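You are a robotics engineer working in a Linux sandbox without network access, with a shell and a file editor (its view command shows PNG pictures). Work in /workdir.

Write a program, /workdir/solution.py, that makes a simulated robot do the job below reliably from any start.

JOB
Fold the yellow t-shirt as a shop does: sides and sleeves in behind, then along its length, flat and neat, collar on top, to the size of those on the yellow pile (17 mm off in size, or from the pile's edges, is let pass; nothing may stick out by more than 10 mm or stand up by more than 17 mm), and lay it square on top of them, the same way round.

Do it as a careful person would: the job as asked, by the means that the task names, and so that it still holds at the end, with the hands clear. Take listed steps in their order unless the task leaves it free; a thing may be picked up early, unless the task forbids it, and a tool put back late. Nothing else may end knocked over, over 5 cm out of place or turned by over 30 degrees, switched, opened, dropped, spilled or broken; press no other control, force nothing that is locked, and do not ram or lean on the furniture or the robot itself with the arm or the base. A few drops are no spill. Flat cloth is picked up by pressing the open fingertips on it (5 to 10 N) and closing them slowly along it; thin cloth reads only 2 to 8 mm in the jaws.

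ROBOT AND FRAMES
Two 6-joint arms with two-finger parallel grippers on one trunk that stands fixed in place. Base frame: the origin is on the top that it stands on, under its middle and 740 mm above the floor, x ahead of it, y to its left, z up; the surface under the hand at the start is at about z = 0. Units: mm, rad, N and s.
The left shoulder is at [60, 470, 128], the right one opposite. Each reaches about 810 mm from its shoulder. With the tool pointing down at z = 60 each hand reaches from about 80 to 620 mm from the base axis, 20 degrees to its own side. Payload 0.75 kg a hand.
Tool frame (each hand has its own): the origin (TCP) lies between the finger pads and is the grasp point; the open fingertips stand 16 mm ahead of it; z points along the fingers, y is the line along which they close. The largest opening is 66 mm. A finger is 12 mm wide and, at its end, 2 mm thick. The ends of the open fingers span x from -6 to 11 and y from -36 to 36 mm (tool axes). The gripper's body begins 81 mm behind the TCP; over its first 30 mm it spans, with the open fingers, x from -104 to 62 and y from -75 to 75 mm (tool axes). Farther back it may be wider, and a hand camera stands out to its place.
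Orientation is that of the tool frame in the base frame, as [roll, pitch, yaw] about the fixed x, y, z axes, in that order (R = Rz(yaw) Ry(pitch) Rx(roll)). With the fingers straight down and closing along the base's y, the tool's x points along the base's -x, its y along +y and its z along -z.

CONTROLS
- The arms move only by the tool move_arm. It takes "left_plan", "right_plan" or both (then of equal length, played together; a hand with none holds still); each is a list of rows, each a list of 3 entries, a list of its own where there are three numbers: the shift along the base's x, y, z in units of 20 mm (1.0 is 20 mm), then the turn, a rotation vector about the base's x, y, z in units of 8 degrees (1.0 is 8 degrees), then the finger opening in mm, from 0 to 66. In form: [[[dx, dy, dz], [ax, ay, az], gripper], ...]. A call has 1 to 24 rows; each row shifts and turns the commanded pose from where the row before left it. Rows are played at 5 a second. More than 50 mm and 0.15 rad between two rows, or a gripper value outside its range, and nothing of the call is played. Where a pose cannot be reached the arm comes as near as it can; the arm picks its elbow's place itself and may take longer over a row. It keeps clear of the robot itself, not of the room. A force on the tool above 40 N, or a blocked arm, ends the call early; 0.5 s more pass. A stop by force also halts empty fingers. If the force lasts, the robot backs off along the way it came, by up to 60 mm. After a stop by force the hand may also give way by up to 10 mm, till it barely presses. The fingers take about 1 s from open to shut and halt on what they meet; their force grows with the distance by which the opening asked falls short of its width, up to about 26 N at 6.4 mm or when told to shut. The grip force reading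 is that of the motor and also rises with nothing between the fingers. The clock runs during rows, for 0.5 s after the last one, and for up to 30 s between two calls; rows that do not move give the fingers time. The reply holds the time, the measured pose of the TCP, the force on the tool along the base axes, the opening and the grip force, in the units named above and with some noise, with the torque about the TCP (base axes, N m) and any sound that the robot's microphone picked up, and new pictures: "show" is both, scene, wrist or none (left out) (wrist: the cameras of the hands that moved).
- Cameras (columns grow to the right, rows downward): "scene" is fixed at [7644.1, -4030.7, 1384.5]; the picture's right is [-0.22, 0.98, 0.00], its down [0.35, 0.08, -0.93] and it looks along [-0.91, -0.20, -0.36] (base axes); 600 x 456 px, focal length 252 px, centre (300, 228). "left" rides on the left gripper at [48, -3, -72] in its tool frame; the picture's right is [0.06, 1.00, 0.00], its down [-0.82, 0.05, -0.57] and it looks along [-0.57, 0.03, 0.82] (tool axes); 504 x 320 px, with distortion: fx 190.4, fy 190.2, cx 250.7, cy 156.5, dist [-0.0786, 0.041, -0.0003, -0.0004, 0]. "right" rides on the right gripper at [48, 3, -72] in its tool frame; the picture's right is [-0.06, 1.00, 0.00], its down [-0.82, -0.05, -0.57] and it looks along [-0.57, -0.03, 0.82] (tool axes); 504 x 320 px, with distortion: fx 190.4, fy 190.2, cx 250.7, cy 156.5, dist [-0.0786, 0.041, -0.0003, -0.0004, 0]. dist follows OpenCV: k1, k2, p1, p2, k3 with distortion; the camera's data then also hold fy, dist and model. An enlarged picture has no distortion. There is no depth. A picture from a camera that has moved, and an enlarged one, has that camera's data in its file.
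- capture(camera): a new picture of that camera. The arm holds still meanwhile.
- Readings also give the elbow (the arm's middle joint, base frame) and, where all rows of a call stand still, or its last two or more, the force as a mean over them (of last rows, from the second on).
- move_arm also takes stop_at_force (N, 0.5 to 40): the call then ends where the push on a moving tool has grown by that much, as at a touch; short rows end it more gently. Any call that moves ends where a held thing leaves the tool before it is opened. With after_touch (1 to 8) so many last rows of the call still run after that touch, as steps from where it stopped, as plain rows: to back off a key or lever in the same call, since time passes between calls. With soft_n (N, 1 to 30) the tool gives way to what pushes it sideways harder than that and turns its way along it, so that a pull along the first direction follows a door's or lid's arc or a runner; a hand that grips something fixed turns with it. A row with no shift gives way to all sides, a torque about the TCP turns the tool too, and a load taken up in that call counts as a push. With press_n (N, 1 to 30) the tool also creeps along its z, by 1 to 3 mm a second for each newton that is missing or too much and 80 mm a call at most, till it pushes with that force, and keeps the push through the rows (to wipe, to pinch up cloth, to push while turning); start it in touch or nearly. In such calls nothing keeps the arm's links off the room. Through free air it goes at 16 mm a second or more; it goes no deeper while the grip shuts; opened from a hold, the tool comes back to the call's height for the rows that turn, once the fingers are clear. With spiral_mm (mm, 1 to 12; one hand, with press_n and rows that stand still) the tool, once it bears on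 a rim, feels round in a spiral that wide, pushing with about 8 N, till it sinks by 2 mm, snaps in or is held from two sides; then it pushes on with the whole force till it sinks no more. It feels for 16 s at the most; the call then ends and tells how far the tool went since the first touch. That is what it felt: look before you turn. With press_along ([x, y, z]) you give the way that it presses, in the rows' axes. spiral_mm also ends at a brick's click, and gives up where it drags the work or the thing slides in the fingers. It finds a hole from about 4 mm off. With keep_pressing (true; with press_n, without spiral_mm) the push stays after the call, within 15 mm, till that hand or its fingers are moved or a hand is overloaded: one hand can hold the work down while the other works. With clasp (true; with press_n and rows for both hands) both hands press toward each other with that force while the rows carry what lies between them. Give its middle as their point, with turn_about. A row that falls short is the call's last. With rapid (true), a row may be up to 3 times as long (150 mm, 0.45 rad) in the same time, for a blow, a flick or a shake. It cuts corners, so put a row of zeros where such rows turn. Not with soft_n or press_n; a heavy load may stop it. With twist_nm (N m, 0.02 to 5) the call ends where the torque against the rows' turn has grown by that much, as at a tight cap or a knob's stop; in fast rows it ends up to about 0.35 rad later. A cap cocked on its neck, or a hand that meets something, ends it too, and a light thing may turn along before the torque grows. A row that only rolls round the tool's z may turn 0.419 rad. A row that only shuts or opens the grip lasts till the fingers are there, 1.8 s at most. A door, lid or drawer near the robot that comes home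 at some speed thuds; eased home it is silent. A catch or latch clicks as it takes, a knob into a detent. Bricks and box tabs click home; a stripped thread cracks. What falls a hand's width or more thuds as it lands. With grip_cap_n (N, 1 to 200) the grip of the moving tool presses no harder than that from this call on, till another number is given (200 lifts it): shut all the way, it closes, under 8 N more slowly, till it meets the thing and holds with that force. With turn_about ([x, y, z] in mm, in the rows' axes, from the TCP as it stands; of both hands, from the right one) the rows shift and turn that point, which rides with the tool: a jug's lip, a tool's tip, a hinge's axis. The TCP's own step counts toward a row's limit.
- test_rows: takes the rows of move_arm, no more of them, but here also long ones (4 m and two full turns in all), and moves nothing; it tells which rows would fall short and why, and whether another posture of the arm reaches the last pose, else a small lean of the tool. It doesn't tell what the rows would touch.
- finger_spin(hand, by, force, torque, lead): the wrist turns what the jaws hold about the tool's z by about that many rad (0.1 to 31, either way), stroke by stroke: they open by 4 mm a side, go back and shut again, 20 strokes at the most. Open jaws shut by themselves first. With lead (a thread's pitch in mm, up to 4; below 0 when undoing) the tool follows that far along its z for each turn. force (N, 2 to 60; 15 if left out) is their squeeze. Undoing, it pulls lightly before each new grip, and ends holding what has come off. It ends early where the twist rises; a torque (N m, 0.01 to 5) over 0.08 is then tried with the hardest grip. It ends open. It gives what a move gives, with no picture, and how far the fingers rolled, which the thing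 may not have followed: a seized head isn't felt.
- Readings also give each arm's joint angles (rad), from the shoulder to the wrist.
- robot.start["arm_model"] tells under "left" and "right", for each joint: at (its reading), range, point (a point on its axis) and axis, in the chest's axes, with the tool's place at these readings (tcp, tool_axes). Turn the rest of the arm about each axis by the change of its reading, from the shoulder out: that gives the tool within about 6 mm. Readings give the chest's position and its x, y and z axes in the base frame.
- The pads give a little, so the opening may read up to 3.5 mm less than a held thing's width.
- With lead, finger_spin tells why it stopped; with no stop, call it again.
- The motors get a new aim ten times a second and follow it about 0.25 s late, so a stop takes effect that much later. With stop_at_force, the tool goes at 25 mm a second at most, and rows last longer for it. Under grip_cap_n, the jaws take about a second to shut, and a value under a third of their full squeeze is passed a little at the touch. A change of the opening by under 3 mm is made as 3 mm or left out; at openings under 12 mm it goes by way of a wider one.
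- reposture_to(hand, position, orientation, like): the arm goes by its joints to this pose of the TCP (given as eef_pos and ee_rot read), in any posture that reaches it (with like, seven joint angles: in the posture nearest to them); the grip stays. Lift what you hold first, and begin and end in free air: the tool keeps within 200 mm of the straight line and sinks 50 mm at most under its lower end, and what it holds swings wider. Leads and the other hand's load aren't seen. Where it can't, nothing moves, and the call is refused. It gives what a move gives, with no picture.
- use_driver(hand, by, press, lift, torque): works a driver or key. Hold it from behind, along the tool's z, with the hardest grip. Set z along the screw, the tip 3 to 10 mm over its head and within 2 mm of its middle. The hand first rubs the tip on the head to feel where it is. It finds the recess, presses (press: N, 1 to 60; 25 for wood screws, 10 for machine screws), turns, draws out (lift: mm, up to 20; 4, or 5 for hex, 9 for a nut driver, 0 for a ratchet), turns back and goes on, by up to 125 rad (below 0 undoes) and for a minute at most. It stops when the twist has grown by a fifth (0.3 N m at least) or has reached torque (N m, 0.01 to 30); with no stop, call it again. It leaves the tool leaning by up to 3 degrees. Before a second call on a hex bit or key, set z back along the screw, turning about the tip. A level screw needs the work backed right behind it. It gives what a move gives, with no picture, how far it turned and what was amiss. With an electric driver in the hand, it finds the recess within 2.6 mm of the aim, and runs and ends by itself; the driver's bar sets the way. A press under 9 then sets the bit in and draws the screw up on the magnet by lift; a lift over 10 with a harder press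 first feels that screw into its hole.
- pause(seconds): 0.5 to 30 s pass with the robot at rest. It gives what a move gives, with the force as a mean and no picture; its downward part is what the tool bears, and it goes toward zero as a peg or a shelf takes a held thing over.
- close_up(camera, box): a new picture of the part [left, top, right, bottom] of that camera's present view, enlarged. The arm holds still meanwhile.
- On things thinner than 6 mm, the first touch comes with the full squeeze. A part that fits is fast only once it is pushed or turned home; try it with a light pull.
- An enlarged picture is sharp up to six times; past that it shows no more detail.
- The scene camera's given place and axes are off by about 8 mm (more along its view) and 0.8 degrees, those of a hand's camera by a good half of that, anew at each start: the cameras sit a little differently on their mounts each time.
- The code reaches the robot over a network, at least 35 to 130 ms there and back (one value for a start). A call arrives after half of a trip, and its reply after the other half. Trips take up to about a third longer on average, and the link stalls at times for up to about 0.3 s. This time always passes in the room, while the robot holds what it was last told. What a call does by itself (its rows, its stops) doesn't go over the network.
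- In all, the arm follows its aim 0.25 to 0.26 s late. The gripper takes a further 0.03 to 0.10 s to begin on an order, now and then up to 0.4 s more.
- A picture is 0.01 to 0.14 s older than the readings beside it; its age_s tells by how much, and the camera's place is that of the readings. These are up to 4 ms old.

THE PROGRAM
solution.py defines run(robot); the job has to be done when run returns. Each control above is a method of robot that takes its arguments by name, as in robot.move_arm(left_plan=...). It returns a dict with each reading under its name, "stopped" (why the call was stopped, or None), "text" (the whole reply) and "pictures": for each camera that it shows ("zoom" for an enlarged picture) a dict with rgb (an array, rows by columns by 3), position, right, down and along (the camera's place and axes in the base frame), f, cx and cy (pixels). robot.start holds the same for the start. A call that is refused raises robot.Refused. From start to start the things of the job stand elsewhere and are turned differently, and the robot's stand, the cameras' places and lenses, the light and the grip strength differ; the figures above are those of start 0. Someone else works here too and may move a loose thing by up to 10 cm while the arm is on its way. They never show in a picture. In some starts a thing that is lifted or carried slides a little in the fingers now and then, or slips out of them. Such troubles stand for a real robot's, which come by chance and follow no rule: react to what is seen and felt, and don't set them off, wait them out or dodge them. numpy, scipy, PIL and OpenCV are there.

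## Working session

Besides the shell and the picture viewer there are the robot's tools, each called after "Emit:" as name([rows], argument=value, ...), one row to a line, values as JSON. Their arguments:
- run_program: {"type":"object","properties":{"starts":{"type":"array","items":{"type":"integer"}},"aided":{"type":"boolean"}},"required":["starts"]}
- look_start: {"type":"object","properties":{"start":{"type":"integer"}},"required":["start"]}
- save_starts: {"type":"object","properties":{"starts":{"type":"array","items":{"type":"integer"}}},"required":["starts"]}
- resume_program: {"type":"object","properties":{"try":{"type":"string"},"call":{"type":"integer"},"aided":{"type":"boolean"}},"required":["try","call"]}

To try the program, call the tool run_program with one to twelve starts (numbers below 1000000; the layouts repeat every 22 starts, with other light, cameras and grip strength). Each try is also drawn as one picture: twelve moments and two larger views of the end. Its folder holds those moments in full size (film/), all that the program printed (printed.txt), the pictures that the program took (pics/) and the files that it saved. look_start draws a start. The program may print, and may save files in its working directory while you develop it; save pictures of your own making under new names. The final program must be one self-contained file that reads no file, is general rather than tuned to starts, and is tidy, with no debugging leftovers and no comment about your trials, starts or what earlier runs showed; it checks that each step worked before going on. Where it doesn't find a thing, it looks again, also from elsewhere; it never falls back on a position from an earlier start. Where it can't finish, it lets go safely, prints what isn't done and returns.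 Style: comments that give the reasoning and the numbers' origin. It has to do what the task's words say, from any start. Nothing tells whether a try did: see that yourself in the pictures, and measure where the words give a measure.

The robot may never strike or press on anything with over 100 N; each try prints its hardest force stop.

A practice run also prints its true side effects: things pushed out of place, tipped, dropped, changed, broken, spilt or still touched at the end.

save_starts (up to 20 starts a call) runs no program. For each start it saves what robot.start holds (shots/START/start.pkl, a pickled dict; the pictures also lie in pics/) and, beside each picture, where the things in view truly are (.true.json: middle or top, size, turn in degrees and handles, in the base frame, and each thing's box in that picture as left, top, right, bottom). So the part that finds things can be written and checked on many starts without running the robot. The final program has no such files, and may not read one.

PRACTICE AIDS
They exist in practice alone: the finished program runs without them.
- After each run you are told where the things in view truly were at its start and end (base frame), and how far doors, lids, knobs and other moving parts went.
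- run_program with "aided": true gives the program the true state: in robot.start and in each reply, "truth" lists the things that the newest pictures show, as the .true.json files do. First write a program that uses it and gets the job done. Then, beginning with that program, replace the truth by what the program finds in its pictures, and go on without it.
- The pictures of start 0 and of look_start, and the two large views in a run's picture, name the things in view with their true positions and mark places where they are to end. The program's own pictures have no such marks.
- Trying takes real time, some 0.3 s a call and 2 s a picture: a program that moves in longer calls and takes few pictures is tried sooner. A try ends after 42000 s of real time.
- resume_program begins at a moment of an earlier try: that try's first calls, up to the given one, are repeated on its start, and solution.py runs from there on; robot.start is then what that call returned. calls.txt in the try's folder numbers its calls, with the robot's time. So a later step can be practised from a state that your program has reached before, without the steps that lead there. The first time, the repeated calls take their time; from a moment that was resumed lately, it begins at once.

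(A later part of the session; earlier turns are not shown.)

```bash
cd /workdir/dev && cat p2_see.py p3_shape.py
```

```text
# ---------------------------------------------------------------------------
# Seeing the table.  Hand pictures are laid onto a level plane, which gives a
# plan view in millimetres.
# ---------------------------------------------------------------------------
class Plan:
    """A grid over part of the table: rows run along x, columns along y."""

    def __init__(self, centre, half, cell):
        self.cell = cell
        self.origin = np.asarray(centre[:2], float) - half
        self.shape = tuple((2 * np.broadcast_to(half, 2) / cell).astype(int) + 1)
        self.xy = self.origin + cell * np.stack(np.mgrid[:self.shape[0], :self.shape[1]], -1)

    def read(self, image, points):
        """An image's values at points given in millimetres."""
        index = (np.asarray(points)[..., :2] - self.origin) / self.cell
        return ndimage.map_coordinates(image, np.moveaxis(index, -1, 0), order=1, mode="nearest")

    def depth(self, mask):
        """The distance from a mask's edge in millimetres, positive inside."""
        inner, outer = (cv2.distanceTransform(m.astype(np.uint8), cv2.DIST_L2, 5) for m in (mask, ~mask))
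        return np.clip(np.where(mask, inner - .5, .5 - outer), -1e4, 1e4) * self.cell

    def opened(self, mask, radius):
        """The mask without its parts that are too narrow for a disc."""
        return self.depth(self.depth(mask) > radius) > -radius

    def closed(self, mask, radius):
        return ~self.opened(~mask, radius)

    def lay(self, view, z, hidden=()):
        """A view's colours on the plane at height z, and how well each cell is seen."""
        points = np.dstack([self.xy, np.broadcast_to(z, self.shape)])
        pixels = view.project(points)
        colour = cv2.remap(view.rgb, pixels, None, cv2.INTER_CUBIC).astype(np.float32) * view.gain
        ray = view.camera()[0] - points
        far = np.linalg.norm(ray, axis=2)
        sharp = np.minimum(view.k[0, 0] / far * self.cell, 1)
        return colour, cv2.remap(view.usable(hidden), pixels, None, cv2.INTER_LINEAR) * (ray[..., 2] / far) ** 2 * sharp

    def mosaic(self, views, z, hidden=()):
        total, weight = np.zeros(self.shape + (3,)), np.zeros(self.shape)
        for view in views:
            colour, w = self.lay(view, z, hidden)
            w = w.astype(float) ** 8      # nearly a choice of the best view, but without seams
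            total += colour * w[..., None]
            weight += w
        return (total / np.maximum(weight, 1e-30)[..., None]).astype(np.float32), weight > 1e-14

    def carve(self, views, z):
        """The cells at height z that are cloth in every view that shows them, and how surely each is printed on."""
        points = np.dstack([self.xy, np.broadcast_to(z, self.shape)])
        solid, ink, count = np.ones(self.shape, bool), np.zeros(self.shape), np.zeros(self.shape)
        for view in views:
            pixels, ray = view.project(points), view.camera()[0] - points
            seen = cv2.remap(view.usable(), pixels, None, cv2.INTER_LINEAR) > 0.3
            seen &= ray[..., 2] > 0.7 * np.linalg.norm(ray, axis=2)
            layers = cv2.remap(cloth_in(view), pixels, None, cv2.INTER_LINEAR)
            solid &= ~seen | (layers[..., 0] > 0.5)
            ink += seen * layers[..., 1]
            count += seen
        solid = ndimage.binary_fill_holes(solid & (count > 0))
        return solid, solid * ink / np.maximum(count, 1)


def balance(views):
    """Sets each camera's gains so that the table top, the lightest wide grey in sight, reads 200 in each colour."""
    spots = np.stack(np.mgrid[-420:421:12, -420:421:12, 0:1], -1).reshape(-1, 3)
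    for hand in HANDS:
        own, colours = [view for view in views if view.hand == hand], []
        for view in own:
            pixels = view.project(spots)[None]
            seen = cv2.remap(view.usable(), pixels, None, cv2.INTER_NEAREST) > 0.9
            colours.append(cv2.remap(view.rgb, pixels, None, cv2.INTER_LINEAR)[seen])
        colours = np.vstack(colours).astype(float)
        colours = colours[colours.min(1) > 0.68 * colours.max(1)]
        bright = colours.sum(1)
        own[0].gain[:] = 200 / np.median(colours[bright > 0.85 * np.percentile(bright, 92)], axis=0)


def tint(colour):
    """How far a colour lacks blue (0 for grey), and its hue from 0 for red to 1 for pure yellow."""
    r, g, b = np.moveaxis(colour, -1, 0)
    return 1 - 2 * b / np.maximum(r + g, 1), (g - b) / np.maximum(r - b, 1)


def yellow(colour):
    """Shirt cloth has a strength of 0.45 to 0.7 at a hue of 0.75; bare wood about 0.35 at a hue of 0.6."""
    strength, hue = tint(colour)
    return (strength > 0.31 + 2.2 * np.maximum(0.74 - hue, 0)) & (hue < 1.05) & (colour[..., 0] > 25)


def lettered(colour):
    """The dull violet of the print's lettering."""
    r, g, b = np.moveaxis(colour, -1, 0)
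    return (b > 1.04 * g) & (r > 1.02 * g) & (b > 0.85 * r) & (g > 40) & (g < 175)


def cloth_in(view):
    """Two layers over a picture: 1 where it shows shirt cloth, and 1 where that cloth is printed on."""
    if view.layers is None:
        colour = cv2.GaussianBlur(view.rgb * view.gain, (0, 0), 0.7)
        plain, disc = yellow(colour), np.ones((3, 3), bool)
        plain = ndimage.binary_propagation(ndimage.binary_opening(plain, disc), mask=plain)
        cloth = ndimage.binary_fill_holes(ndimage.binary_closing(np.pad(plain, 1, "edge"), disc))[1:-1, 1:-1]
        view.layers = np.dstack([cloth, cloth & ~plain & (colour.max(2) > 60)]).astype(np.float32)
    return view.layers


class Lookouts:
    """Safe poses from which the hand cameras look down on the table."""

    def __init__(self, arms):
        self.arms, self.poses = arms, {}
        for hand, sign in zip(HANDS, (1, -1)):
            found = []
            for height, out, swing, (yaw, lean) in itertools.product(
                    (260, 330, 410, 490), range(130, 620, 60), range(-165, 20, 12),
                    # With the hand turned round, the camera gets farthest out and still looks straight down.
                    [*itertools.product((-70, -35, 0, 35, 70), (-12, 0, 14)), (-140, -22), (140, -22)]):
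                eye = at(SHOULDER[hand][:2] + out * towards(sign * rad(swing)), height)
                r = tool(sign * rad(swing + yaw), rad(lean) * towards(sign * rad(swing + yaw)))
                p = eye - r @ CAMERA
                if sign * p[1] > 20 and (height > 300 or out > 450) and reachable(hand, p, r):
                    q = inverse(hand, p, r)
                    if pole_gap(hand, q) > 40:
                        found.append((q, eye, r))
            self.poses[hand] = [np.array(x) for x in zip(*found)]

    def quality(self, hand, spots):
        """How well each pose shows each spot: best from straight above and near."""
        _, eye, r = self.poses[hand]
        ray = (spots[None] - eye[:, None]).astype(np.float32)
        v = ray @ r.astype(np.float32)
        # Clear of the fingers and inside the picture: from 2 degrees short of the fingers' direction
        # to 23 beyond it, and 42 degrees to each side.
        inside = (-v[..., 0] > -0.035 * v[..., 2]) & (-v[..., 0] < 0.42 * v[..., 2]) & (np.abs(v[..., 1]) < 0.9 * v[..., 2])
        far = np.linalg.norm(ray, axis=2)
        return inside * (0.3 + 0.7 * (ray[..., 2] / far) ** 4) * np.minimum(480 / far, 1)

    def scan(self, spots, z=0., hands=HANDS, enough=0.8, rounds=4, zoom=2):
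        """Pictures that together show all the spots, chosen one after another for what they add."""
        arms = self.arms
        spots = np.c_[np.asarray(spots)[:, :2], np.full(len(spots), z)]
        qualities = {h: np.minimum(self.quality(h, spots), enough) for h in hands}
        have, views = np.zeros(len(spots)), []
        for _ in range(rounds):
            goals = {}
            for hand in sorted(hands, key=lambda h: -np.maximum(qualities[h] - have, 0).mean(1).max()):
                joints = self.poses[hand][0]
                gain = np.maximum(qualities[hand] - have, 0).mean(1)
                worth = gain / (1 + 0.08 * np.abs(joints - arms.joints(hand)).max(1))
                safe = (k for k in np.argsort(-worth)[:400] if gain[k] > 0.006 and arms.intrusion(hand, joints[k], 40) == 0)
                for k in itertools.islice(safe, 40):
                    if arms.clear({**goals, hand: joints[k]}):
                        goals[hand] = joints[k]
                        have = np.maximum(have, qualities[hand][k])
                        break
            if not goals:
                break
            arms.swing(goals, rest=1, grips=dict.fromkeys(goals, OPEN))
            for hand in goals:
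                views += shoot(arms, hand, zoom)
        return views


def shoot(arms, hand, zoom=2):
    """A picture, and enlarged ones of those parts of its free half that show cloth."""
    view = arms.view(hand)
    views = [view]
    cloth = yellow(view.rgb * view.gain) & view.free()
    cloth[170:] = False
    cloth = cv2.morphologyEx(cloth.astype(np.uint8), cv2.MORPH_OPEN, np.ones((3, 3), np.uint8)) > 0
    height, width = np.array(cloth.shape) // max(zoom, 1)
    while zoom > 1 and cloth.sum() > 150 and len(views) < 7:
        rows, columns = np.nonzero(cloth)
        left = int(np.clip(columns.min() - 12, 0, cloth.shape[1] - width))
        top = int(np.clip(rows[columns < left + width].min() - 12, 0, cloth.shape[0] - height))
        views.append(arms.view(hand, (left, top, left + width, top + height)))
        cloth[top:top + height - 12, left:left + width - (12 if left + width < cloth.shape[1] else 0)] = False
    return views


# ---------------------------------------------------------------------------
# The shirt's outline.  In the shirt's own frame u runs from the collar's two
# tips towards the hem and v across, from the middle line.
# ---------------------------------------------------------------------------
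LENGTH, WIDTH = 430., 300.      # of the spread shirt's body, measured in plan views
# Half of the yoke's outline as (u, v): the back of the neck, the collar's tip and the sloping shoulder.
HALF_YOKE = np.array([(12.5, 0), (12.3, 8), (11.6, 16), (10.3, 24), (8.3, 32), (5.6, 40), (2.8, 47), (1.5, 52),
                      (5, 57), (9, 63), (13, 71), (17, 79), (21, 87), (26, 97), (31, 108)])
YOKE = np.vstack([HALF_YOKE, HALF_YOKE[1:] * [1, -1]])
# The hem, seen from its own middle, and the two sides as far as a hand's length up from it.
HEM = np.array([(0, v) for v in range(-135, 136, 18)] + [(u, sign * WIDTH / 2) for u in range(12, 160, 21) for sign in (1, -1)])
HALF_SHIRT = np.array([(2, 52), (25, 100), (48, 150), (95, 222), (170, 185), (255, 150), (345, 150), (LENGTH, 150)])
STATIONS = np.arange(35., LENGTH - 10, 10)    # the u at which the sides are measured


class Frame:
    """A place and a heading on the table."""

    def __init__(self, origin, angle):
        self.origin, self.angle = np.asarray(origin, float), float(angle)
        self.axes = np.array([towards(angle), towards(angle + math.pi / 2)])

    def world(self, uv):
        return self.origin + np.asarray(uv, float) @ self.axes

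    def local(self, xy):
        return (np.asarray(xy)[..., :2] - self.origin) @ self.axes.T

    def area(self, u, v, count=(11, 9)):
        """A grid of points over the rectangle with these ranges."""
        return self.world(list(itertools.product(np.linspace(*u, count[0]), np.linspace(*v, count[1]))))

    def shirt_spots(self, half=160., sleeves=True):
        """Points over a shirt that lies in this frame."""
        return np.vstack([self.area((-10, 440), (-half, half))] + [self.area((40, 190), (-225, 225), (8, 2))] * sleeves)


def fit(misses, start):
    """The figures, all in about millimetres, that make the misses least; a few wide ones count for little."""
    steps = np.eye(len(start)) / 2
    return optimize.least_squares(misses, start, lambda x: np.array([misses(x + e) - misses(x - e) for e in steps]).T,
                                  loss="cauchy", f_scale=1.5, max_nfev=20).x


class Shape:
    """A patch of cloth in a plan view."""

    def __init__(self, plan, colour, mask):
        self.plan, self.colour, self.mask = plan, colour, mask
        self.depth = cv2.GaussianBlur(plan.depth(mask), (0, 0), 0.8)
        self.points = plan.xy[mask]
        self.area = len(self.points) * plan.cell ** 2
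        outline = max(cv2.findContours(mask.astype(np.uint8), cv2.RETR_EXTERNAL, cv2.CHAIN_APPROX_NONE)[0], key=len)
        self.outline = plan.origin + plan.cell * outline[:, 0, ::-1]
        self.centre = self.points.mean(0)

    def inside(self, points):
        return self.plan.read(self.depth, points)

    def inward(self, point, radius=30):
        """The direction in which the cloth lies, seen from a point of its edge."""
        return unit(self.points[np.linalg.norm(self.points - point, axis=1) < radius].mean(0) - point)

    def printed(self):
        """The points that show the print."""
        return self.plan.xy[self.plan.opened((self.depth > 3) & ~yellow(self.colour) & (self.colour.max(2) > 70), 2.5)]

    def match(self, end, most=8.):
        """The frame that puts one of the shirt's ends on this outline, and the mean miss, each counted up to `most`."""
        trunk = np.mgrid[45:151:35, -60:61:40].reshape(2, -1).T      # cloth has to follow the end

        def misses(pose):
            frame = Frame(pose[:2], pose[2] / 100)
            return np.r_[self.inside(frame.world(end)), np.minimum(self.inside(frame.world(trunk)), 0) / 2]

        def cost(pose):
            return np.minimum(np.abs(misses(pose)), most).sum() / len(end)

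        # Any point of the outline may be the end's middle; the chord across it gives the heading.
        points = self.outline[::2]
        reach = int(22 / self.plan.cell)
        chords = np.roll(points, reach, 0) - np.roll(points, -reach, 0)
        angles = np.arctan2(chords[:, 0], -chords[:, 1])
        ahead = np.c_[np.cos(angles), np.sin(angles)]
        flip = self.inside(points + 25 * ahead) < self.inside(points - 25 * ahead)
        angles, ahead[flip] = angles + math.pi * flip, -ahead[flip]
        starts = sorted(np.c_[points - end[0, 0] * ahead, 100 * angles], key=cost)[:6]
        best = min((fit(misses, start) for start in starts), key=cost)
        return Frame(best[:2], wrap(best[2] / 100)), cost(best)


def cloth_patches(plan, views, z, hidden=()):
    """The patches of shirt cloth in a plan view at height z, the largest first."""
    colour, seen = plan.mosaic(views, z, hidden)
    colour = cv2.GaussianBlur(colour, (0, 0), 0.6)
    mask = plan.opened(yellow(colour) & seen, 3)
    # The print is not yellow: add its strokes, and fill what is enclosed.
    lettering = (plan.depth(mask) > -9) & seen & lettered(colour)
    mask = ndimage.binary_fill_holes(plan.closed(mask | lettering, 3))
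    labels, count = ndimage.label(mask)
    sizes = np.bincount(labels.ravel(), minlength=count + 1)[1:] * plan.cell ** 2
    return [Shape(plan, colour, labels == k + 1) for k in np.argsort(-sizes) if sizes[k] > 8000]


def reaches(shape, frame, stations=STATIONS):
    """How far the cloth reaches out from the middle line at each station, for v > 0 and for v < 0."""
    u, v = frame.local(shape.outline).T
    near = np.abs(u - stations[:, None]) < 6
    return np.array([np.where(near, sign * v, 0).max(1) for sign in (1, -1)])


def ends(shape, frame, v, width=6):
    """The u at which the cloth begins and ends, at v from the middle line."""
    local = frame.local(shape.points)
    u = local[np.abs(local[:, 1] - v) < width, 0]
    return np.percentile(u, [0.5, 99.5])


def sides_of(frame):
    """The sign of v on each hand's side of the shirt."""
    left = 1 if frame.axes[1][1] > 0 else -1
    return {"left": left, "right": -left}
```

```bash
cd /workdir/dev && cat p4_table.py 
```

```text
# ---------------------------------------------------------------------------
# The table and the pile.
# ---------------------------------------------------------------------------
PACKET = np.array([229., 189.])     # length and width of a shirt on the pile, with its rounded edges
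LAYER = 20.7                        # its thickness


class Pile(Frame):
    """The middle of the pile's top shirt, sought near a point; the heading points to its collar."""

    def __init__(self, views, near, within, top):
        self.top = top
        rough, window = Plan(near, within + 150, 4.), Plan((0, 0), 180, 4.)
        solid, ink = (layer.astype(np.float32) for layer in rough.carve(views, top - 8))
        best = -math.inf
        for angle in np.radians(np.arange(0, 360, 6)):
            # A rectangle of cloth with none round it, and with the whole print on it, towards the fold.
            u, v = np.moveaxis(Frame((0, 0), angle).local(window.xy), -1, 0)
            beyond = np.maximum(np.abs(u) - PACKET[0] / 2, np.abs(v) - PACKET[1] / 2)
            face, ring = beyond < -10, (beyond > 5) & (beyond < 30)
            chest = face & (u > -85) & (u < 25)
            score = (cv2.filter2D(solid, -1, face / face.sum() - 0.6 * ring / ring.sum())
                     + cv2.filter2D(ink, -1, (2. * chest - face) / chest.sum()))
            score[np.linalg.norm(rough.xy - near, axis=2) > within] = -1
            if score.max() > best:
                best, pose = score.max(), np.r_[rough.xy[np.unravel_index(score.argmax(), score.shape)], 100 * angle]

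        fine = Plan(pose[:2], 175, 1.5)
        solid, ink = fine.carve(views, top - 8)
        depth = cv2.GaussianBlur(fine.depth(solid), (0, 0), 0.8)
        steps = np.linspace(-.8, .8, 9)
        sides = np.array([(s, side) for s in steps for side in (-1, 1)] + [(-1, s) for s in steps])
        collar = YOKE[np.abs(YOKE[:, 1]) < 75]

        def misses(guess):
            half = guess[3:] / 2
            outline = Frame(guess[:2], guess[2] / 100).world(np.vstack([sides * half, (half[0], 0) - collar]))
            return np.r_[fine.read(depth, outline), (guess[3:] - PACKET + 10) / 3]

        found = fit(misses, np.r_[pose, PACKET - 10])
        super().__init__(found[:2], wrap(found[2] / 100))
        self.sure = best > 1.05 and np.minimum(np.abs(misses(found)), 8).mean() < 3.5
        NOTE("pile", found[:2], round(math.degrees(self.angle), 1), found[3:], "score", round(best, 2), "miss", np.minimum(np.abs(misses(found)), 8).mean().round(1), top)  # DEV

    def beyond(self, points):
        """How far points lie outside the pile."""
        return np.linalg.norm(np.maximum(np.abs(self.local(points)) - PACKET / 2, 0), axis=-1)

    def spots(self, margin=0., count=(7, 7)):
        half = PACKET / 2 + margin
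        return self.area((-half[0], half[0]), (-half[1], half[1]), count)

    def block(self):
        """Points round a box that holds the pile, whose shirts lie a few millimetres askew."""
        return np.array([at(point, z) for point in self.spots(9, (4, 4)) for z in (0, self.top + 3)])

    def measure_top(self, views):
        """The height of a whole number of shirts at which the views agree best on where the print is."""
        plan = Plan(self.origin, 130, 2.)

        def agreement(z):
            inks = [plan.carve([view], z - 6)[1] for view in views]    # the chest lies a little under the collar
            return sum((a * b).sum() / math.sqrt((a * a).sum() * (b * b).sum() + 1) for a, b in itertools.combinations(inks, 2))

        NOTE("tops", [round(agreement(z), 2) for z in LAYER * np.arange(1, 7)])  # DEV
        return max(LAYER * np.arange(1, 7), key=lambda z: (agreement(z) + 0.01) * (1 - 0.003 * abs(z - self.top)))


class Table:
    """What the robot knows of its table: the bare top, the things on it and the pile."""

    def __init__(self, arms, views):
        self.arms, self.lookouts, self.plan = arms, Lookouts(arms), Plan((0, 0), 850, 5.)
        arms.skyline = lambda points: np.clip(2 * (np.abs(points[:, 0]) - 420), 70, 280)    # till more is known
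        self.near = Frame((0, 0), 0).area((-120, 340), (-330, 330))
        overhead = self.lookouts.scan(self.near, enough=0.6, zoom=1)
        views = views + overhead
        balance(views)
        self.pile = Pile(overhead, (60, 0), 420, 3 * LAYER)
        self.find_pile(measure=True)
        for _ in range(3):
            frontier = self.chart(views)
            if len(frontier) < 600:
                break
            views += self.lookouts.scan(frontier[::len(frontier) // 150], enough=0.45, rounds=2, zoom=1)
        KEEP("chart", views)  # DEV
        arms.skyline, arms.side = self.skyline, np.sign(self.plan.xy[self.margin > 0][:, 0].mean())

    def chart(self, views):
        """Finds the table's outline and the things on it.  Returns the unseen places where it may go on."""
        plan = self.plan
        colour, seen = plan.mosaic(views, 0, [self.pile.block()])
        radius = np.linalg.norm(plan.xy, axis=2)
        grey = plan.opened(seen & (np.ptp(colour, axis=2) < 0.2 * colour.max(2)) & (colour.min(2) > 140), 9)
        labels = ndimage.label(grey)[0]
        sizes = np.bincount(labels[radius < 420], minlength=2)
        bare = grey & np.isin(labels, np.flatnonzero(sizes > 0.15 * sizes[1:].max()))
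        if plan.depth(bare).max() < 80:
            raise Trouble("the table is not to be seen")
        hull = cv2.convexHull(np.argwhere(plan.opened(bare & (np.abs(plan.xy[..., 1]) < 560), 45))[:, ::-1].astype(np.int32))
        self.margin = plan.depth(cv2.fillConvexPoly(np.zeros(plan.shape, np.uint8), hull, 1) > 0)
        # What else lies on the table stays there, but for the shirts: they are the only large yellow things.
        labels = ndimage.label(plan.closed(yellow(colour) & seen & (self.margin > 0), 12))[0]
        cloth = (labels > 0) & (np.bincount(labels.ravel()) * plan.cell ** 2 > 15000)[labels]
        loose = plan.xy[cloth & (self.pile.beyond(plan.xy) > 20)]
        self.heap = Frame(np.median(loose, axis=0), 0).area((-115, 115), (-115, 115)) if len(loose) else self.near
        cloth |= self.pile.beyond(plan.xy) < 20
        self.things = plan.depth(plan.opened(seen & ~bare & (self.margin > 10) & (plan.depth(cloth) < -35), 18))
        self.dev = colour  # DEV
        return plan.xy[~seen & (plan.depth(bare) > -120) & (radius > 250) & (radius < 650)
                       & (self.pile.beyond(plan.xy) > 60)]

    def skyline(self, points):
        """Heights to keep above.  Things on the table are low; off it, the first hand's breadth is seen to be clear."""
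        off = np.clip(1.5 * (-self.plan.read(self.margin, points) - 70), 6, 280)
        low = np.where(self.plan.read(self.things, points) > -10, 80, (self.pile.beyond(points) < 12) * (self.pile.top + 8))
        foot = 170 * (np.linalg.norm(np.abs(points[:, :2] - (SHOULDER["left"][0], 0)) - (0, SHOULDER["left"][1]), axis=1) < 58)
        return np.max([off * (np.linalg.norm(points[:, :2], axis=1) > 450), low, foot], axis=0).clip(6)

    def look(self, spots, z, **options):
        arms = self.arms
        if min(arms.tip(h)[2] for h in HANDS) < 260 and arm_gap({h: arms.joints(h) for h in HANDS}) < 120:
            stand_back(arms, *HANDS)
        return self.lookouts.scan(spots, z, **options)

    def overlook(self):
        """Pictures from one place right over the pile, between which the hand tilts to take in all of it.

        Seen from there, the top shirt's edges hide those of the shirts under it, and by as much on each side.
        """
        arms, middle, hand = self.arms, self.pile.origin, nearer(self.pile.origin)
        stand_back(arms, other(hand))
        options = []
        for height, yaw in itertools.product((340, 380, 430), np.radians(np.arange(0, 360, 15))):
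            turns = [tool(yaw, rad(lean) * towards(yaw)) for lean in (6, -10, -26)]
            joints = np.array([inverse(hand, at(middle, height) - r @ CAMERA, r) for r in turns])
            options.append((height / 20 + np.abs(joints[0] - arms.joints(hand)).max(), joints))
        views = []
        for q in easiest(options, lambda poses: sum(100 * overrun(q) + max(0., 25 - pole_gap(hand, q)) for q in poses))[0]:
            arms.travel({hand: np.clip(q, Q_MIN, Q_MAX)}, rest=1, grips={hand: OPEN})
            views.append(arms.view(hand))
        return views

    def sidelong(self):
        """Pictures of the pile from high above and from a step to either side, which together show its height."""
        arms, hand = self.arms, nearer(self.pile.origin)
        stand_back(arms, other(hand))
        views = self.look(self.pile.spots(20), self.pile.top, hands=[hand], rounds=1, enough=1)
        p, r = forward(hand, arms.joints(hand))[:2]
        for place in (p + 70 * r[:, 1], p - 70 * r[:, 1]):
            q = inverse(hand, place, r)
            if not overrun(q) and pole_gap(hand, q) > 25 and arms.clear({hand: q}):
                arms.swing({hand: q}, rest=1)
                views += shoot(arms, hand)
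        return views

    def find_pile(self, measure=False):
        """Looks at the pile from straight above, and again, then all round, if it isn't where it was."""
        for attempt in range(5):
            last, views = self.pile, self.sidelong() if measure else self.overlook()
            MORE("piles", views)  # DEV
            top = last.measure_top([view for view in views if view.dist.any()]) if measure else last.top
            self.pile = Pile(views, last.origin, 130, top)
            if self.pile.sure and np.linalg.norm(self.pile.origin - last.origin) < 35:
                return
            if not self.pile.sure and attempt:
                self.pile = Pile(self.look(self.near, top, enough=0.7, zoom=1), last.origin, 420 if measure else 150, top)
        raise Trouble("the yellow pile is not to be found")

    def find_shirt(self, spots, z):
        """The shirt as it lies now.  Where it reaches beyond the spots, or isn't among them, the look is widened."""
        views, everywhere = [], self.plan.xy[::12, ::12][self.margin[::12, ::12] > 0]
        for _ in range(5):
            views += self.look(spots, z, rounds=3)
            plan = Plan((spots.max(0) + spots.min(0)) / 2, np.ptp(spots, axis=0) / 2 + 130, 1.5)
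            patches = cloth_patches(plan, views, z, [self.pile.block()])
            if patches and patches[0].area > 12000:      # half of what the tightest heap covers
                shirt = patches[0]
                SEEN(self.arms, views, shirt, z)  # DEV
                if np.linalg.norm(shirt.outline[::10, None] - spots, axis=2).min(1).max() < 75:
                    return shirt
                spots = shirt.points[::len(shirt.points) // 150]
            elif spots is everywhere:
                break
            else:
                spots = everywhere
        raise Trouble("the shirt is not to be found on the table")

    def work_place(self):
        """The frame in which the shirt is best spread: clear of all else, and within both hands' reach."""
        def excess(values, scale):
            return (np.maximum(values, 0) / scale).max(-1) ** 3

        half = np.vstack([np.linspace(a, b, 3) for a, b in zip(HALF_SHIRT, HALF_SHIRT[1:])] + [(120, 60), (300, 60)])
        origins = np.stack(np.mgrid[-400:401:10, -300:301:10], -1).reshape(-1, 1, 2)
        options = []
        for turn in np.radians(np.arange(-72, 73, 4)):
            frame = Frame((0, 0), self.pile.angle + turn)
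            # The cloth itself, the nearest places for the hands, and where the hanging sleeves come down.
            cloth, pinched, cuffs = (origins + frame.world(np.vstack([points, np.multiply(points, [1, -1])]))
                                     for points in (half, [(15, 76), (85, 215)], [(-10, 185)]))
            cost = (turn / rad(60)) ** 2 + excess(70 - self.pile.beyond(cloth), 17)
            cost += excess(50 + self.plan.read(self.things, cloth), 17)
            cost += excess(25 - self.plan.read(self.margin, cloth), 32) + excess(105 - np.linalg.norm(cuffs, axis=-1), 22)
            cost += excess(160 - np.linalg.norm(pinched, axis=-1), 20) + excess(125 - np.linalg.norm(cloth, axis=-1), 20)
            cost += 1e3 * (frame.local(origins)[:, 0, 0] < 85 - 0.7 * np.abs(frame.local(origins)[:, 0, 1]))  # ahead of the pole
            # An upright hand reaches 585 mm from its shoulder, and each 10 degrees of lean add 35 mm.
            for hand, sign in sides_of(frame).items():
                tasks = origins + frame.world(np.multiply([(40, 76), (415, 135), (425, 70)], [1, sign]))
                cost += excess(np.linalg.norm(tasks - SHOULDER[hand][:2], axis=-1) - (535, 580, 600), 48)
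                cost += excess(230 - np.linalg.norm(cloth - SHOULDER[hand][:2], axis=-1), 30)
            options.append((cost.min(), Frame(origins[cost.argmin(), 0], wrap(frame.angle))))
        NOTE("work place", *[(round(c, 1), f.origin, round(math.degrees(f.angle))) for c, f in [min(options, key=lambda option: option[0])]])  # DEV
        return min(options, key=lambda option: option[0])[1]
```

```bash
cd /workdir/dev && cat p5_hands.py 
```

```text
# ---------------------------------------------------------------------------
# Handling cloth: choosing how to hold the hand, pinching and letting go.
# ---------------------------------------------------------------------------
HOPELESS = 14.     # a strain from which on a spot is taken to be out of reach
HELD = 13.         # pinched cloth sits about this far behind the fingertips


def strain(arms, hand, spot, forced=1., beside=None):
    """How awkward a spot is for a hand.

    `forced` weighs each rad by which the reach turns the tool; `beside` is the other arm's posture.
    """
    q = posture(hand, spot)
    p, r = forward(hand, q)[:2]
    crowding = 0. if beside is None else max(0., 30 - arm_gap({hand: q, other(hand): beside}))
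    return (np.linalg.norm(p + TIP * r[:, 2] - spot[:3]) + 100 * overrun(q)
            + 0.6 * max(0., 18 - pole_gap(hand, q, arms.side)) + 0.5 * arms.intrusion(hand, q) + 0.4 * crowding
            + forced * angle_between(r, tool(spot[3], spot[4:])))


def wedging(hand, spot, way):
    """How hard a fingertip is driven into the table for each newton that pushes it along that way.

    From about 0.8 on, friction holds it fast like a stick that is pushed ahead.
    """
    push = np.linalg.solve(give(hand, posture(hand, spot)), at(way, 0))
    return -push[2] / np.linalg.norm(push[:2])


def easiest(options, trouble):
    """Of (cost, thing) pairs, the thing whose cost plus trouble is least, and that sum."""
    best, least = None, math.inf
    for cost, thing in sorted(options, key=lambda option: option[0]):
        if cost >= least:
            break
        cost += trouble(thing)
        if cost < least:
            best, least = thing, cost
    return best, least


def landing(arms, hand, xy, z, across, slack=rad(45), lean=(0., 0.), dip=0., beside=None, twist=0.):
    """The easiest spot, and its strain, at which both fingertips meet the table, closing about along `across`.

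    The tool leans only about its closing line, so that the tips stay level, but for `dip`, by which the
    finger that closes in the direction of `across` stands lower than the other.  The wrist is left room
    to turn the tool by `twist` afterwards.
    """
    options = []
    for turn, side, pitch in itertools.product(np.linspace(-slack, slack, 7), (-1, 1),
                                               np.radians([-30, -20, -10, 0, 10, 20, 28, 35, 41, 46])):
        yaw = across + turn + side * math.pi / 2
        spot = make_spot(xy, z, yaw, pitch * towards(yaw) + dip * towards(across + turn))
        options.append(((turn / rad(25)) ** 2 + np.sum((pitch * towards(yaw) - lean) ** 2) / rad(28) ** 2, spot))

    def trouble(spot):
        way = towards(spot[3] + math.pi / 2)
        stuck = 30 * max(0., wedging(hand, spot, way * np.sign(way @ towards(across))) - 0.6) if dip else 0
        q = posture(hand, spot)
        roll = max(q[5], q[5] - twist, key=abs)
        wound = 0.2 * (roll ** 2 + (q[3] + roll) ** 2) + 2 * max(0., abs(roll) - 1.8)
        return strain(arms, hand, spot, 50, beside) + stuck + wound

    return easiest(options, trouble)


def aloft(arms, hand, xy, z, yaw, lean=(0., 0.), beside=None, depth=0.):
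    """The easiest spot near the wished yaw and lean for a hand that already holds cloth, and its strain.

    What comes to be at xy is the point that lies `depth` behind the fingertips; a matrix gives each direction its own.
    """
    extras = [np.zeros(2)] + [rad(size) * towards(rad(way)) for size in (8, 18, 30, 45, 60) for way in range(0, 360, 30)]
    options = [((turn / rad(15)) ** 2 + extra @ extra / rad(30) ** 2, make_spot(xy, z, yaw + turn, lean + extra))
               for turn in np.radians([0, -15, 15, -35, 35]) for extra in extras]

    def tips(spot):
        return shifted(spot, np.dot(depth, forward(hand, posture(hand, spot))[1][:2, 2])) if np.any(depth) else spot

    best, cost = easiest(options, lambda spot: strain(arms, hand, tips(spot), 0, beside))
    return tips(best), cost


def inward_leans(points):
    """Two grippers are too bulky to stand upright less than 260 mm apart: the lean that each then needs."""
    line = (points["left"] - points["right"])[:2]
    lean = rad(26) * min(1.1, max(0., (260 - np.linalg.norm(line)) / 120)) * unit(line)
    return {"left": -lean, "right": lean}


def farther_first(points):
    """The hands, the one that has the longer reach first."""
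    return sorted(HANDS, key=lambda h: -np.linalg.norm(points[h][:2] - SHOULDER[h][:2]))


def both_aloft(arms, points, z, yaws, leans=None, depth=0.):
    """Spots for two hands that hold cloth and keep clear of each other, and the greater of their strains."""
    spots, worst, beside, leans = {}, 0., None, leans or inward_leans(points)
    for hand in farther_first(points):
        spots[hand], cost = aloft(arms, hand, points[hand], z, yaws[hand], leans[hand], beside, depth)
        worst, beside = max(worst, cost), posture(hand, spots[hand])
    return spots, worst


def edge_offset(view, point, inward, height):
    """How far inwards from a point a picture shows the cloth's edge; 0 if that is hidden."""
    steps = np.arange(-32., 42)
    xy = point + steps[:, None, None] * inward + np.arange(-4, 5, 2)[:, None] * [-inward[1], inward[0]]
    pixels = view.project(np.dstack([xy, np.full(xy.shape[:2], height)]))
    seen = cv2.remap(view.usable(), pixels, None, cv2.INTER_LINEAR).min(1) > 0.1
    cloth = yellow(cv2.remap(view.rgb, pixels, None, cv2.INTER_LINEAR) * view.gain).mean(1) > 0.5
    # From outside inwards: three steps of bare table, then, after a blurred one or two, four of cloth.
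    edges = [k for k in range(5, len(steps) - 4)
             if seen[k - 5:k + 4].all() and cloth[k:k + 4].all() and not cloth[k - 5:k - 2].any()]
    NOTE("  edge", view.hand, steps[edges[0]] if edges else None, int(seen.sum()))  # DEV
    return steps[edges[0]] - 0.5 if edges else 0.


class Grip:
    """A pinch at the cloth's edge.

    The inner finger presses on the cloth, a bite's length inside the edge, and stays there.  The outer one
    comes down on the bare table, a little lower, and sweeps the edge up against it, with all its layers.
    """

    def __init__(self, arms, hand, edge, inward, bite, thick=3.5, scoop=rad(6), slack=rad(45), beside=None, inset=None,
                 level=0.):
        self.edge, self.inward, self.bite, self.thick, self.scoop = edge, inward, bite, thick, scoop
        self.inset = inset      # near a corner: the way from the cloth's side to the grip
        self.opening = min(OPEN, bite + 16)
        self.dip = min(math.asin(thick / self.opening), scoop)
        self.spot, self.cost = landing(arms, hand, edge + bite * inward, level, heading(inward), slack, (0, 0), self.dip, beside)
        # A leaning finger meets the table with one corner of its end, so that is what has to be aimed.
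        flank = forward(hand, posture(hand, self.spot))[1][:, 0]
        self.spot = shifted(self.spot, flank * np.clip(30 * flank[2], -8, 4))
        closing = towards(self.spot[3] + math.pi / 2)
        self.way = closing * np.sign(closing @ inward)

    def stage(self, opening):
        """The spot for an opening.  As the fingers close, the tool tilts so that the outer one stays on the table."""
        dip = min(math.asin(self.thick / max(opening, self.thick)), self.scoop)
        return make_spot(self.spot[:2] - self.way * max(opening / 2 - 1.5, 0) * math.cos(dip), *self.spot[2:4],
                         self.spot[4:] + (dip - self.dip) * self.way)

    def start(self):
        return self.stage(self.opening)

    def correct(self, view, height):
        """Shifts the grip to where a close picture shows the cloth's side and edge, whose middle is about that high."""
        shift = np.zeros(2)
        if self.inset is not None:
            side, across = self.edge + 0.8 * self.bite * self.inward - self.inset, unit(self.inset)
            ray = view.camera()[0] - at(side, height)
            # A side is blunt, so from aslant either its top or its foot seems to stand out.
            shift = across * (edge_offset(view, side, across, height) + 0.6 * height * abs(ray[:2] @ across) / ray[2])
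        self.spot = shifted(self.spot, shift + self.inward * edge_offset(view, self.edge + shift, self.inward, height))


def stand_off(arms, spots):
    """Brings the open hands to 100 mm from their spots: back along the fingers, if there is room for that."""
    places = {}
    for hand, spot in spots.items():
        back = -100 * forward(hand, posture(hand, spot))[1][:, 2]
        places[hand] = easiest([(0, shifted(spot, back, max(back[2], 85))), (2, shifted(spot, z=100))],
                               lambda place: strain(arms, hand, place))[0]
    arms.travel({h: posture(h, s) for h, s in places.items()}, grips=dict.fromkeys(spots, OPEN), rest=1, learn=0.5)
    arms.spot.update(places)


def corner_drop(hand, q, opening=0.):
    """How far the fingertips' lowest corner lies under their middle: their ends span -6 to 11 mm along the tool's x."""
    x, y = forward(hand, q)[1][2, :2]
    return max(6 * x, -11 * x) + abs(y) * opening / 2


def pressing(hand, spot, force, opening=0., beyond=1.5):
    """The command that presses the lowest corner of the fingertips straight down at a spot.

    The joints are springs, so it lies below the spot and off to one side, and `beyond` that by some
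    millimetres for what isn't known of the height.
    """
    q = posture(hand, spot)
    yielding = give(hand, q)[2]
    way = -yielding * (force + beyond / yielding[2])
    return shifted(spot, way, way[2] + corner_drop(hand, q, opening))


def pinch(arms, spots, opening, stages=None, height=35., force=8.):
    """Presses the fingertips on the cloth and shuts them slowly; `stages` give each hand's spot for an opening.

    A halt over the spot takes out what the joints' friction has left of error.
    """
    Move(arms, spots).to({h: shifted(s, z=height) for h, s in spots.items()}, 20, opening, 5).play(learn=1)
    PEEK(arms, spots, "hover")  # DEV
    near = {h: pressing(h, s, 0, arms.grip[h], -2) for h, s in spots.items()}
    pressed = {h: pressing(h, s, force, arms.grip[h]) for h, s in spots.items()}
    move = Move(arms, spots).to(near, step=14).to(pressed).to()
    for before, gap in ((opening, 20), (20, 0)):
        move.to({h: pressing(h, stages[h](gap) if stages else s, force, gap) for h, s in spots.items()},
                grip=gap, rows=math.ceil((before - gap) / 7.5))
    if not move.play():
        # Cloth that buckles between the fingers can pass for a lost hold, which ends the call.
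        Move(arms, spots).to(grip=0).play()
    NOTE("pinched", {h: (arms.tip(h).round(1).tolist(), arms.width(h), round(arms.floor[h], 1)) for h in spots})  # DEV
    for hand, spot in spots.items():
        # Each pinch also tells where the table is.
        felt = arms.tip(hand)[2] - corner_drop(hand, arms.joints(hand)) - spot[2]
        arms.floor[hand] = float(np.clip(arms.floor[hand] + 0.6 * np.clip(felt, -6, 4), -8, 10))


def take(arms, grips, edge_height, height=35.):
    """Has each hand look at its edge from close by, and pinch it.  Returns the hands that hold cloth."""
    stand_off(arms, {h: g.start() for h, g in grips.items()})
    for hand, grip in grips.items():
        view = arms.view(hand)
        MORE("spy", [len(_LOG), view, grip.spot.copy(), grip.inward, grip.bite, edge_height])  # DEV
        grip.correct(view, edge_height)
    pinch(arms, {h: g.start() for h, g in grips.items()}, max(g.opening for g in grips.values()),
          {h: g.stage for h, g in grips.items()}, height)
    for hand, grip in grips.items():
        NOTE("  slid", hand, arms.tip(hand)[:2] - grip.spot[:2])  # DEV
        grip.spot[:2] = arms.tip(hand)[:2]
    return [h for h in grips if holding(arms, [h])]


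def holding(arms, hands):
    """Empty fingers read 0; even one layer of cloth keeps them 0.6 mm apart."""
    return all(arms.width(h) > 0.4 for h in hands)


def let_go(arms, hands, opening=30., strokes=None):
    """Opens and rises.

    A stroke is a sideways shift, which lays the pinched bit over: first the finger on that side moves
    away while the other one stays, then the other one follows it, rising.
    """
    PEEK(arms, hands, "held")  # DEV
    opened, stroked = {}, {}
    for hand in hands:
        stroke = (strokes or {}).get(hand, np.zeros(2))
        closing = forward(hand, arms.joints(hand))[1][:, 1] * opening / 2
        rise = max(0., 10 - arms.spot[hand][2])      # a hand that still presses would scrape along
        opened[hand] = shifted(arms.spot[hand], closing * np.sign(closing[:2] @ stroke), abs(closing[2]) + rise)
        stroked[hand] = shifted(opened[hand], stroke, 0.4 * np.linalg.norm(stroke))

    def eased(spots, rise=0.):
        return {h: aloft(arms, h, s, s[2] + rise, s[3], s[4:],
                         posture(other(h), spots[other(h)] + [0, 0, rise, 0, 0, 0]) if len(spots) > 1 else None)[0]
                for h, s in spots.items()}

    move = Move(arms, hands).to(eased(opened), grip=opening, rows=3).to().to(eased(stroked), step=14)
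    if not move.to(eased(stroked, 100)).play():
        Move(arms, hands).to(grip=opening).to({h: shifted(arms.spot[h], z=100) for h in hands}).play()


def stand_back(arms, *hands):
    goals = {h: np.r_[arms.joints(h)[0], DRAWN_IN] for h in hands if not np.allclose(arms.joints(h)[1:], DRAWN_IN)}
    if goals:
        arms.travel(goals, grips=dict.fromkeys(goals, OPEN))


def set_down(arms):
    """Lowers whatever the hands hold onto what lies under them, and lets it go."""
    spots = {h: arms.spot[h] for h in HANDS if arms.grip[h] == 0}
    if spots:
        Move(arms, spots).to({h: make_spot(s, arms.skyline(s[None, :3])[0] + 8, s[3], s[4:]) for h, s in spots.items()}).play()
        let_go(arms, spots, 38)
```

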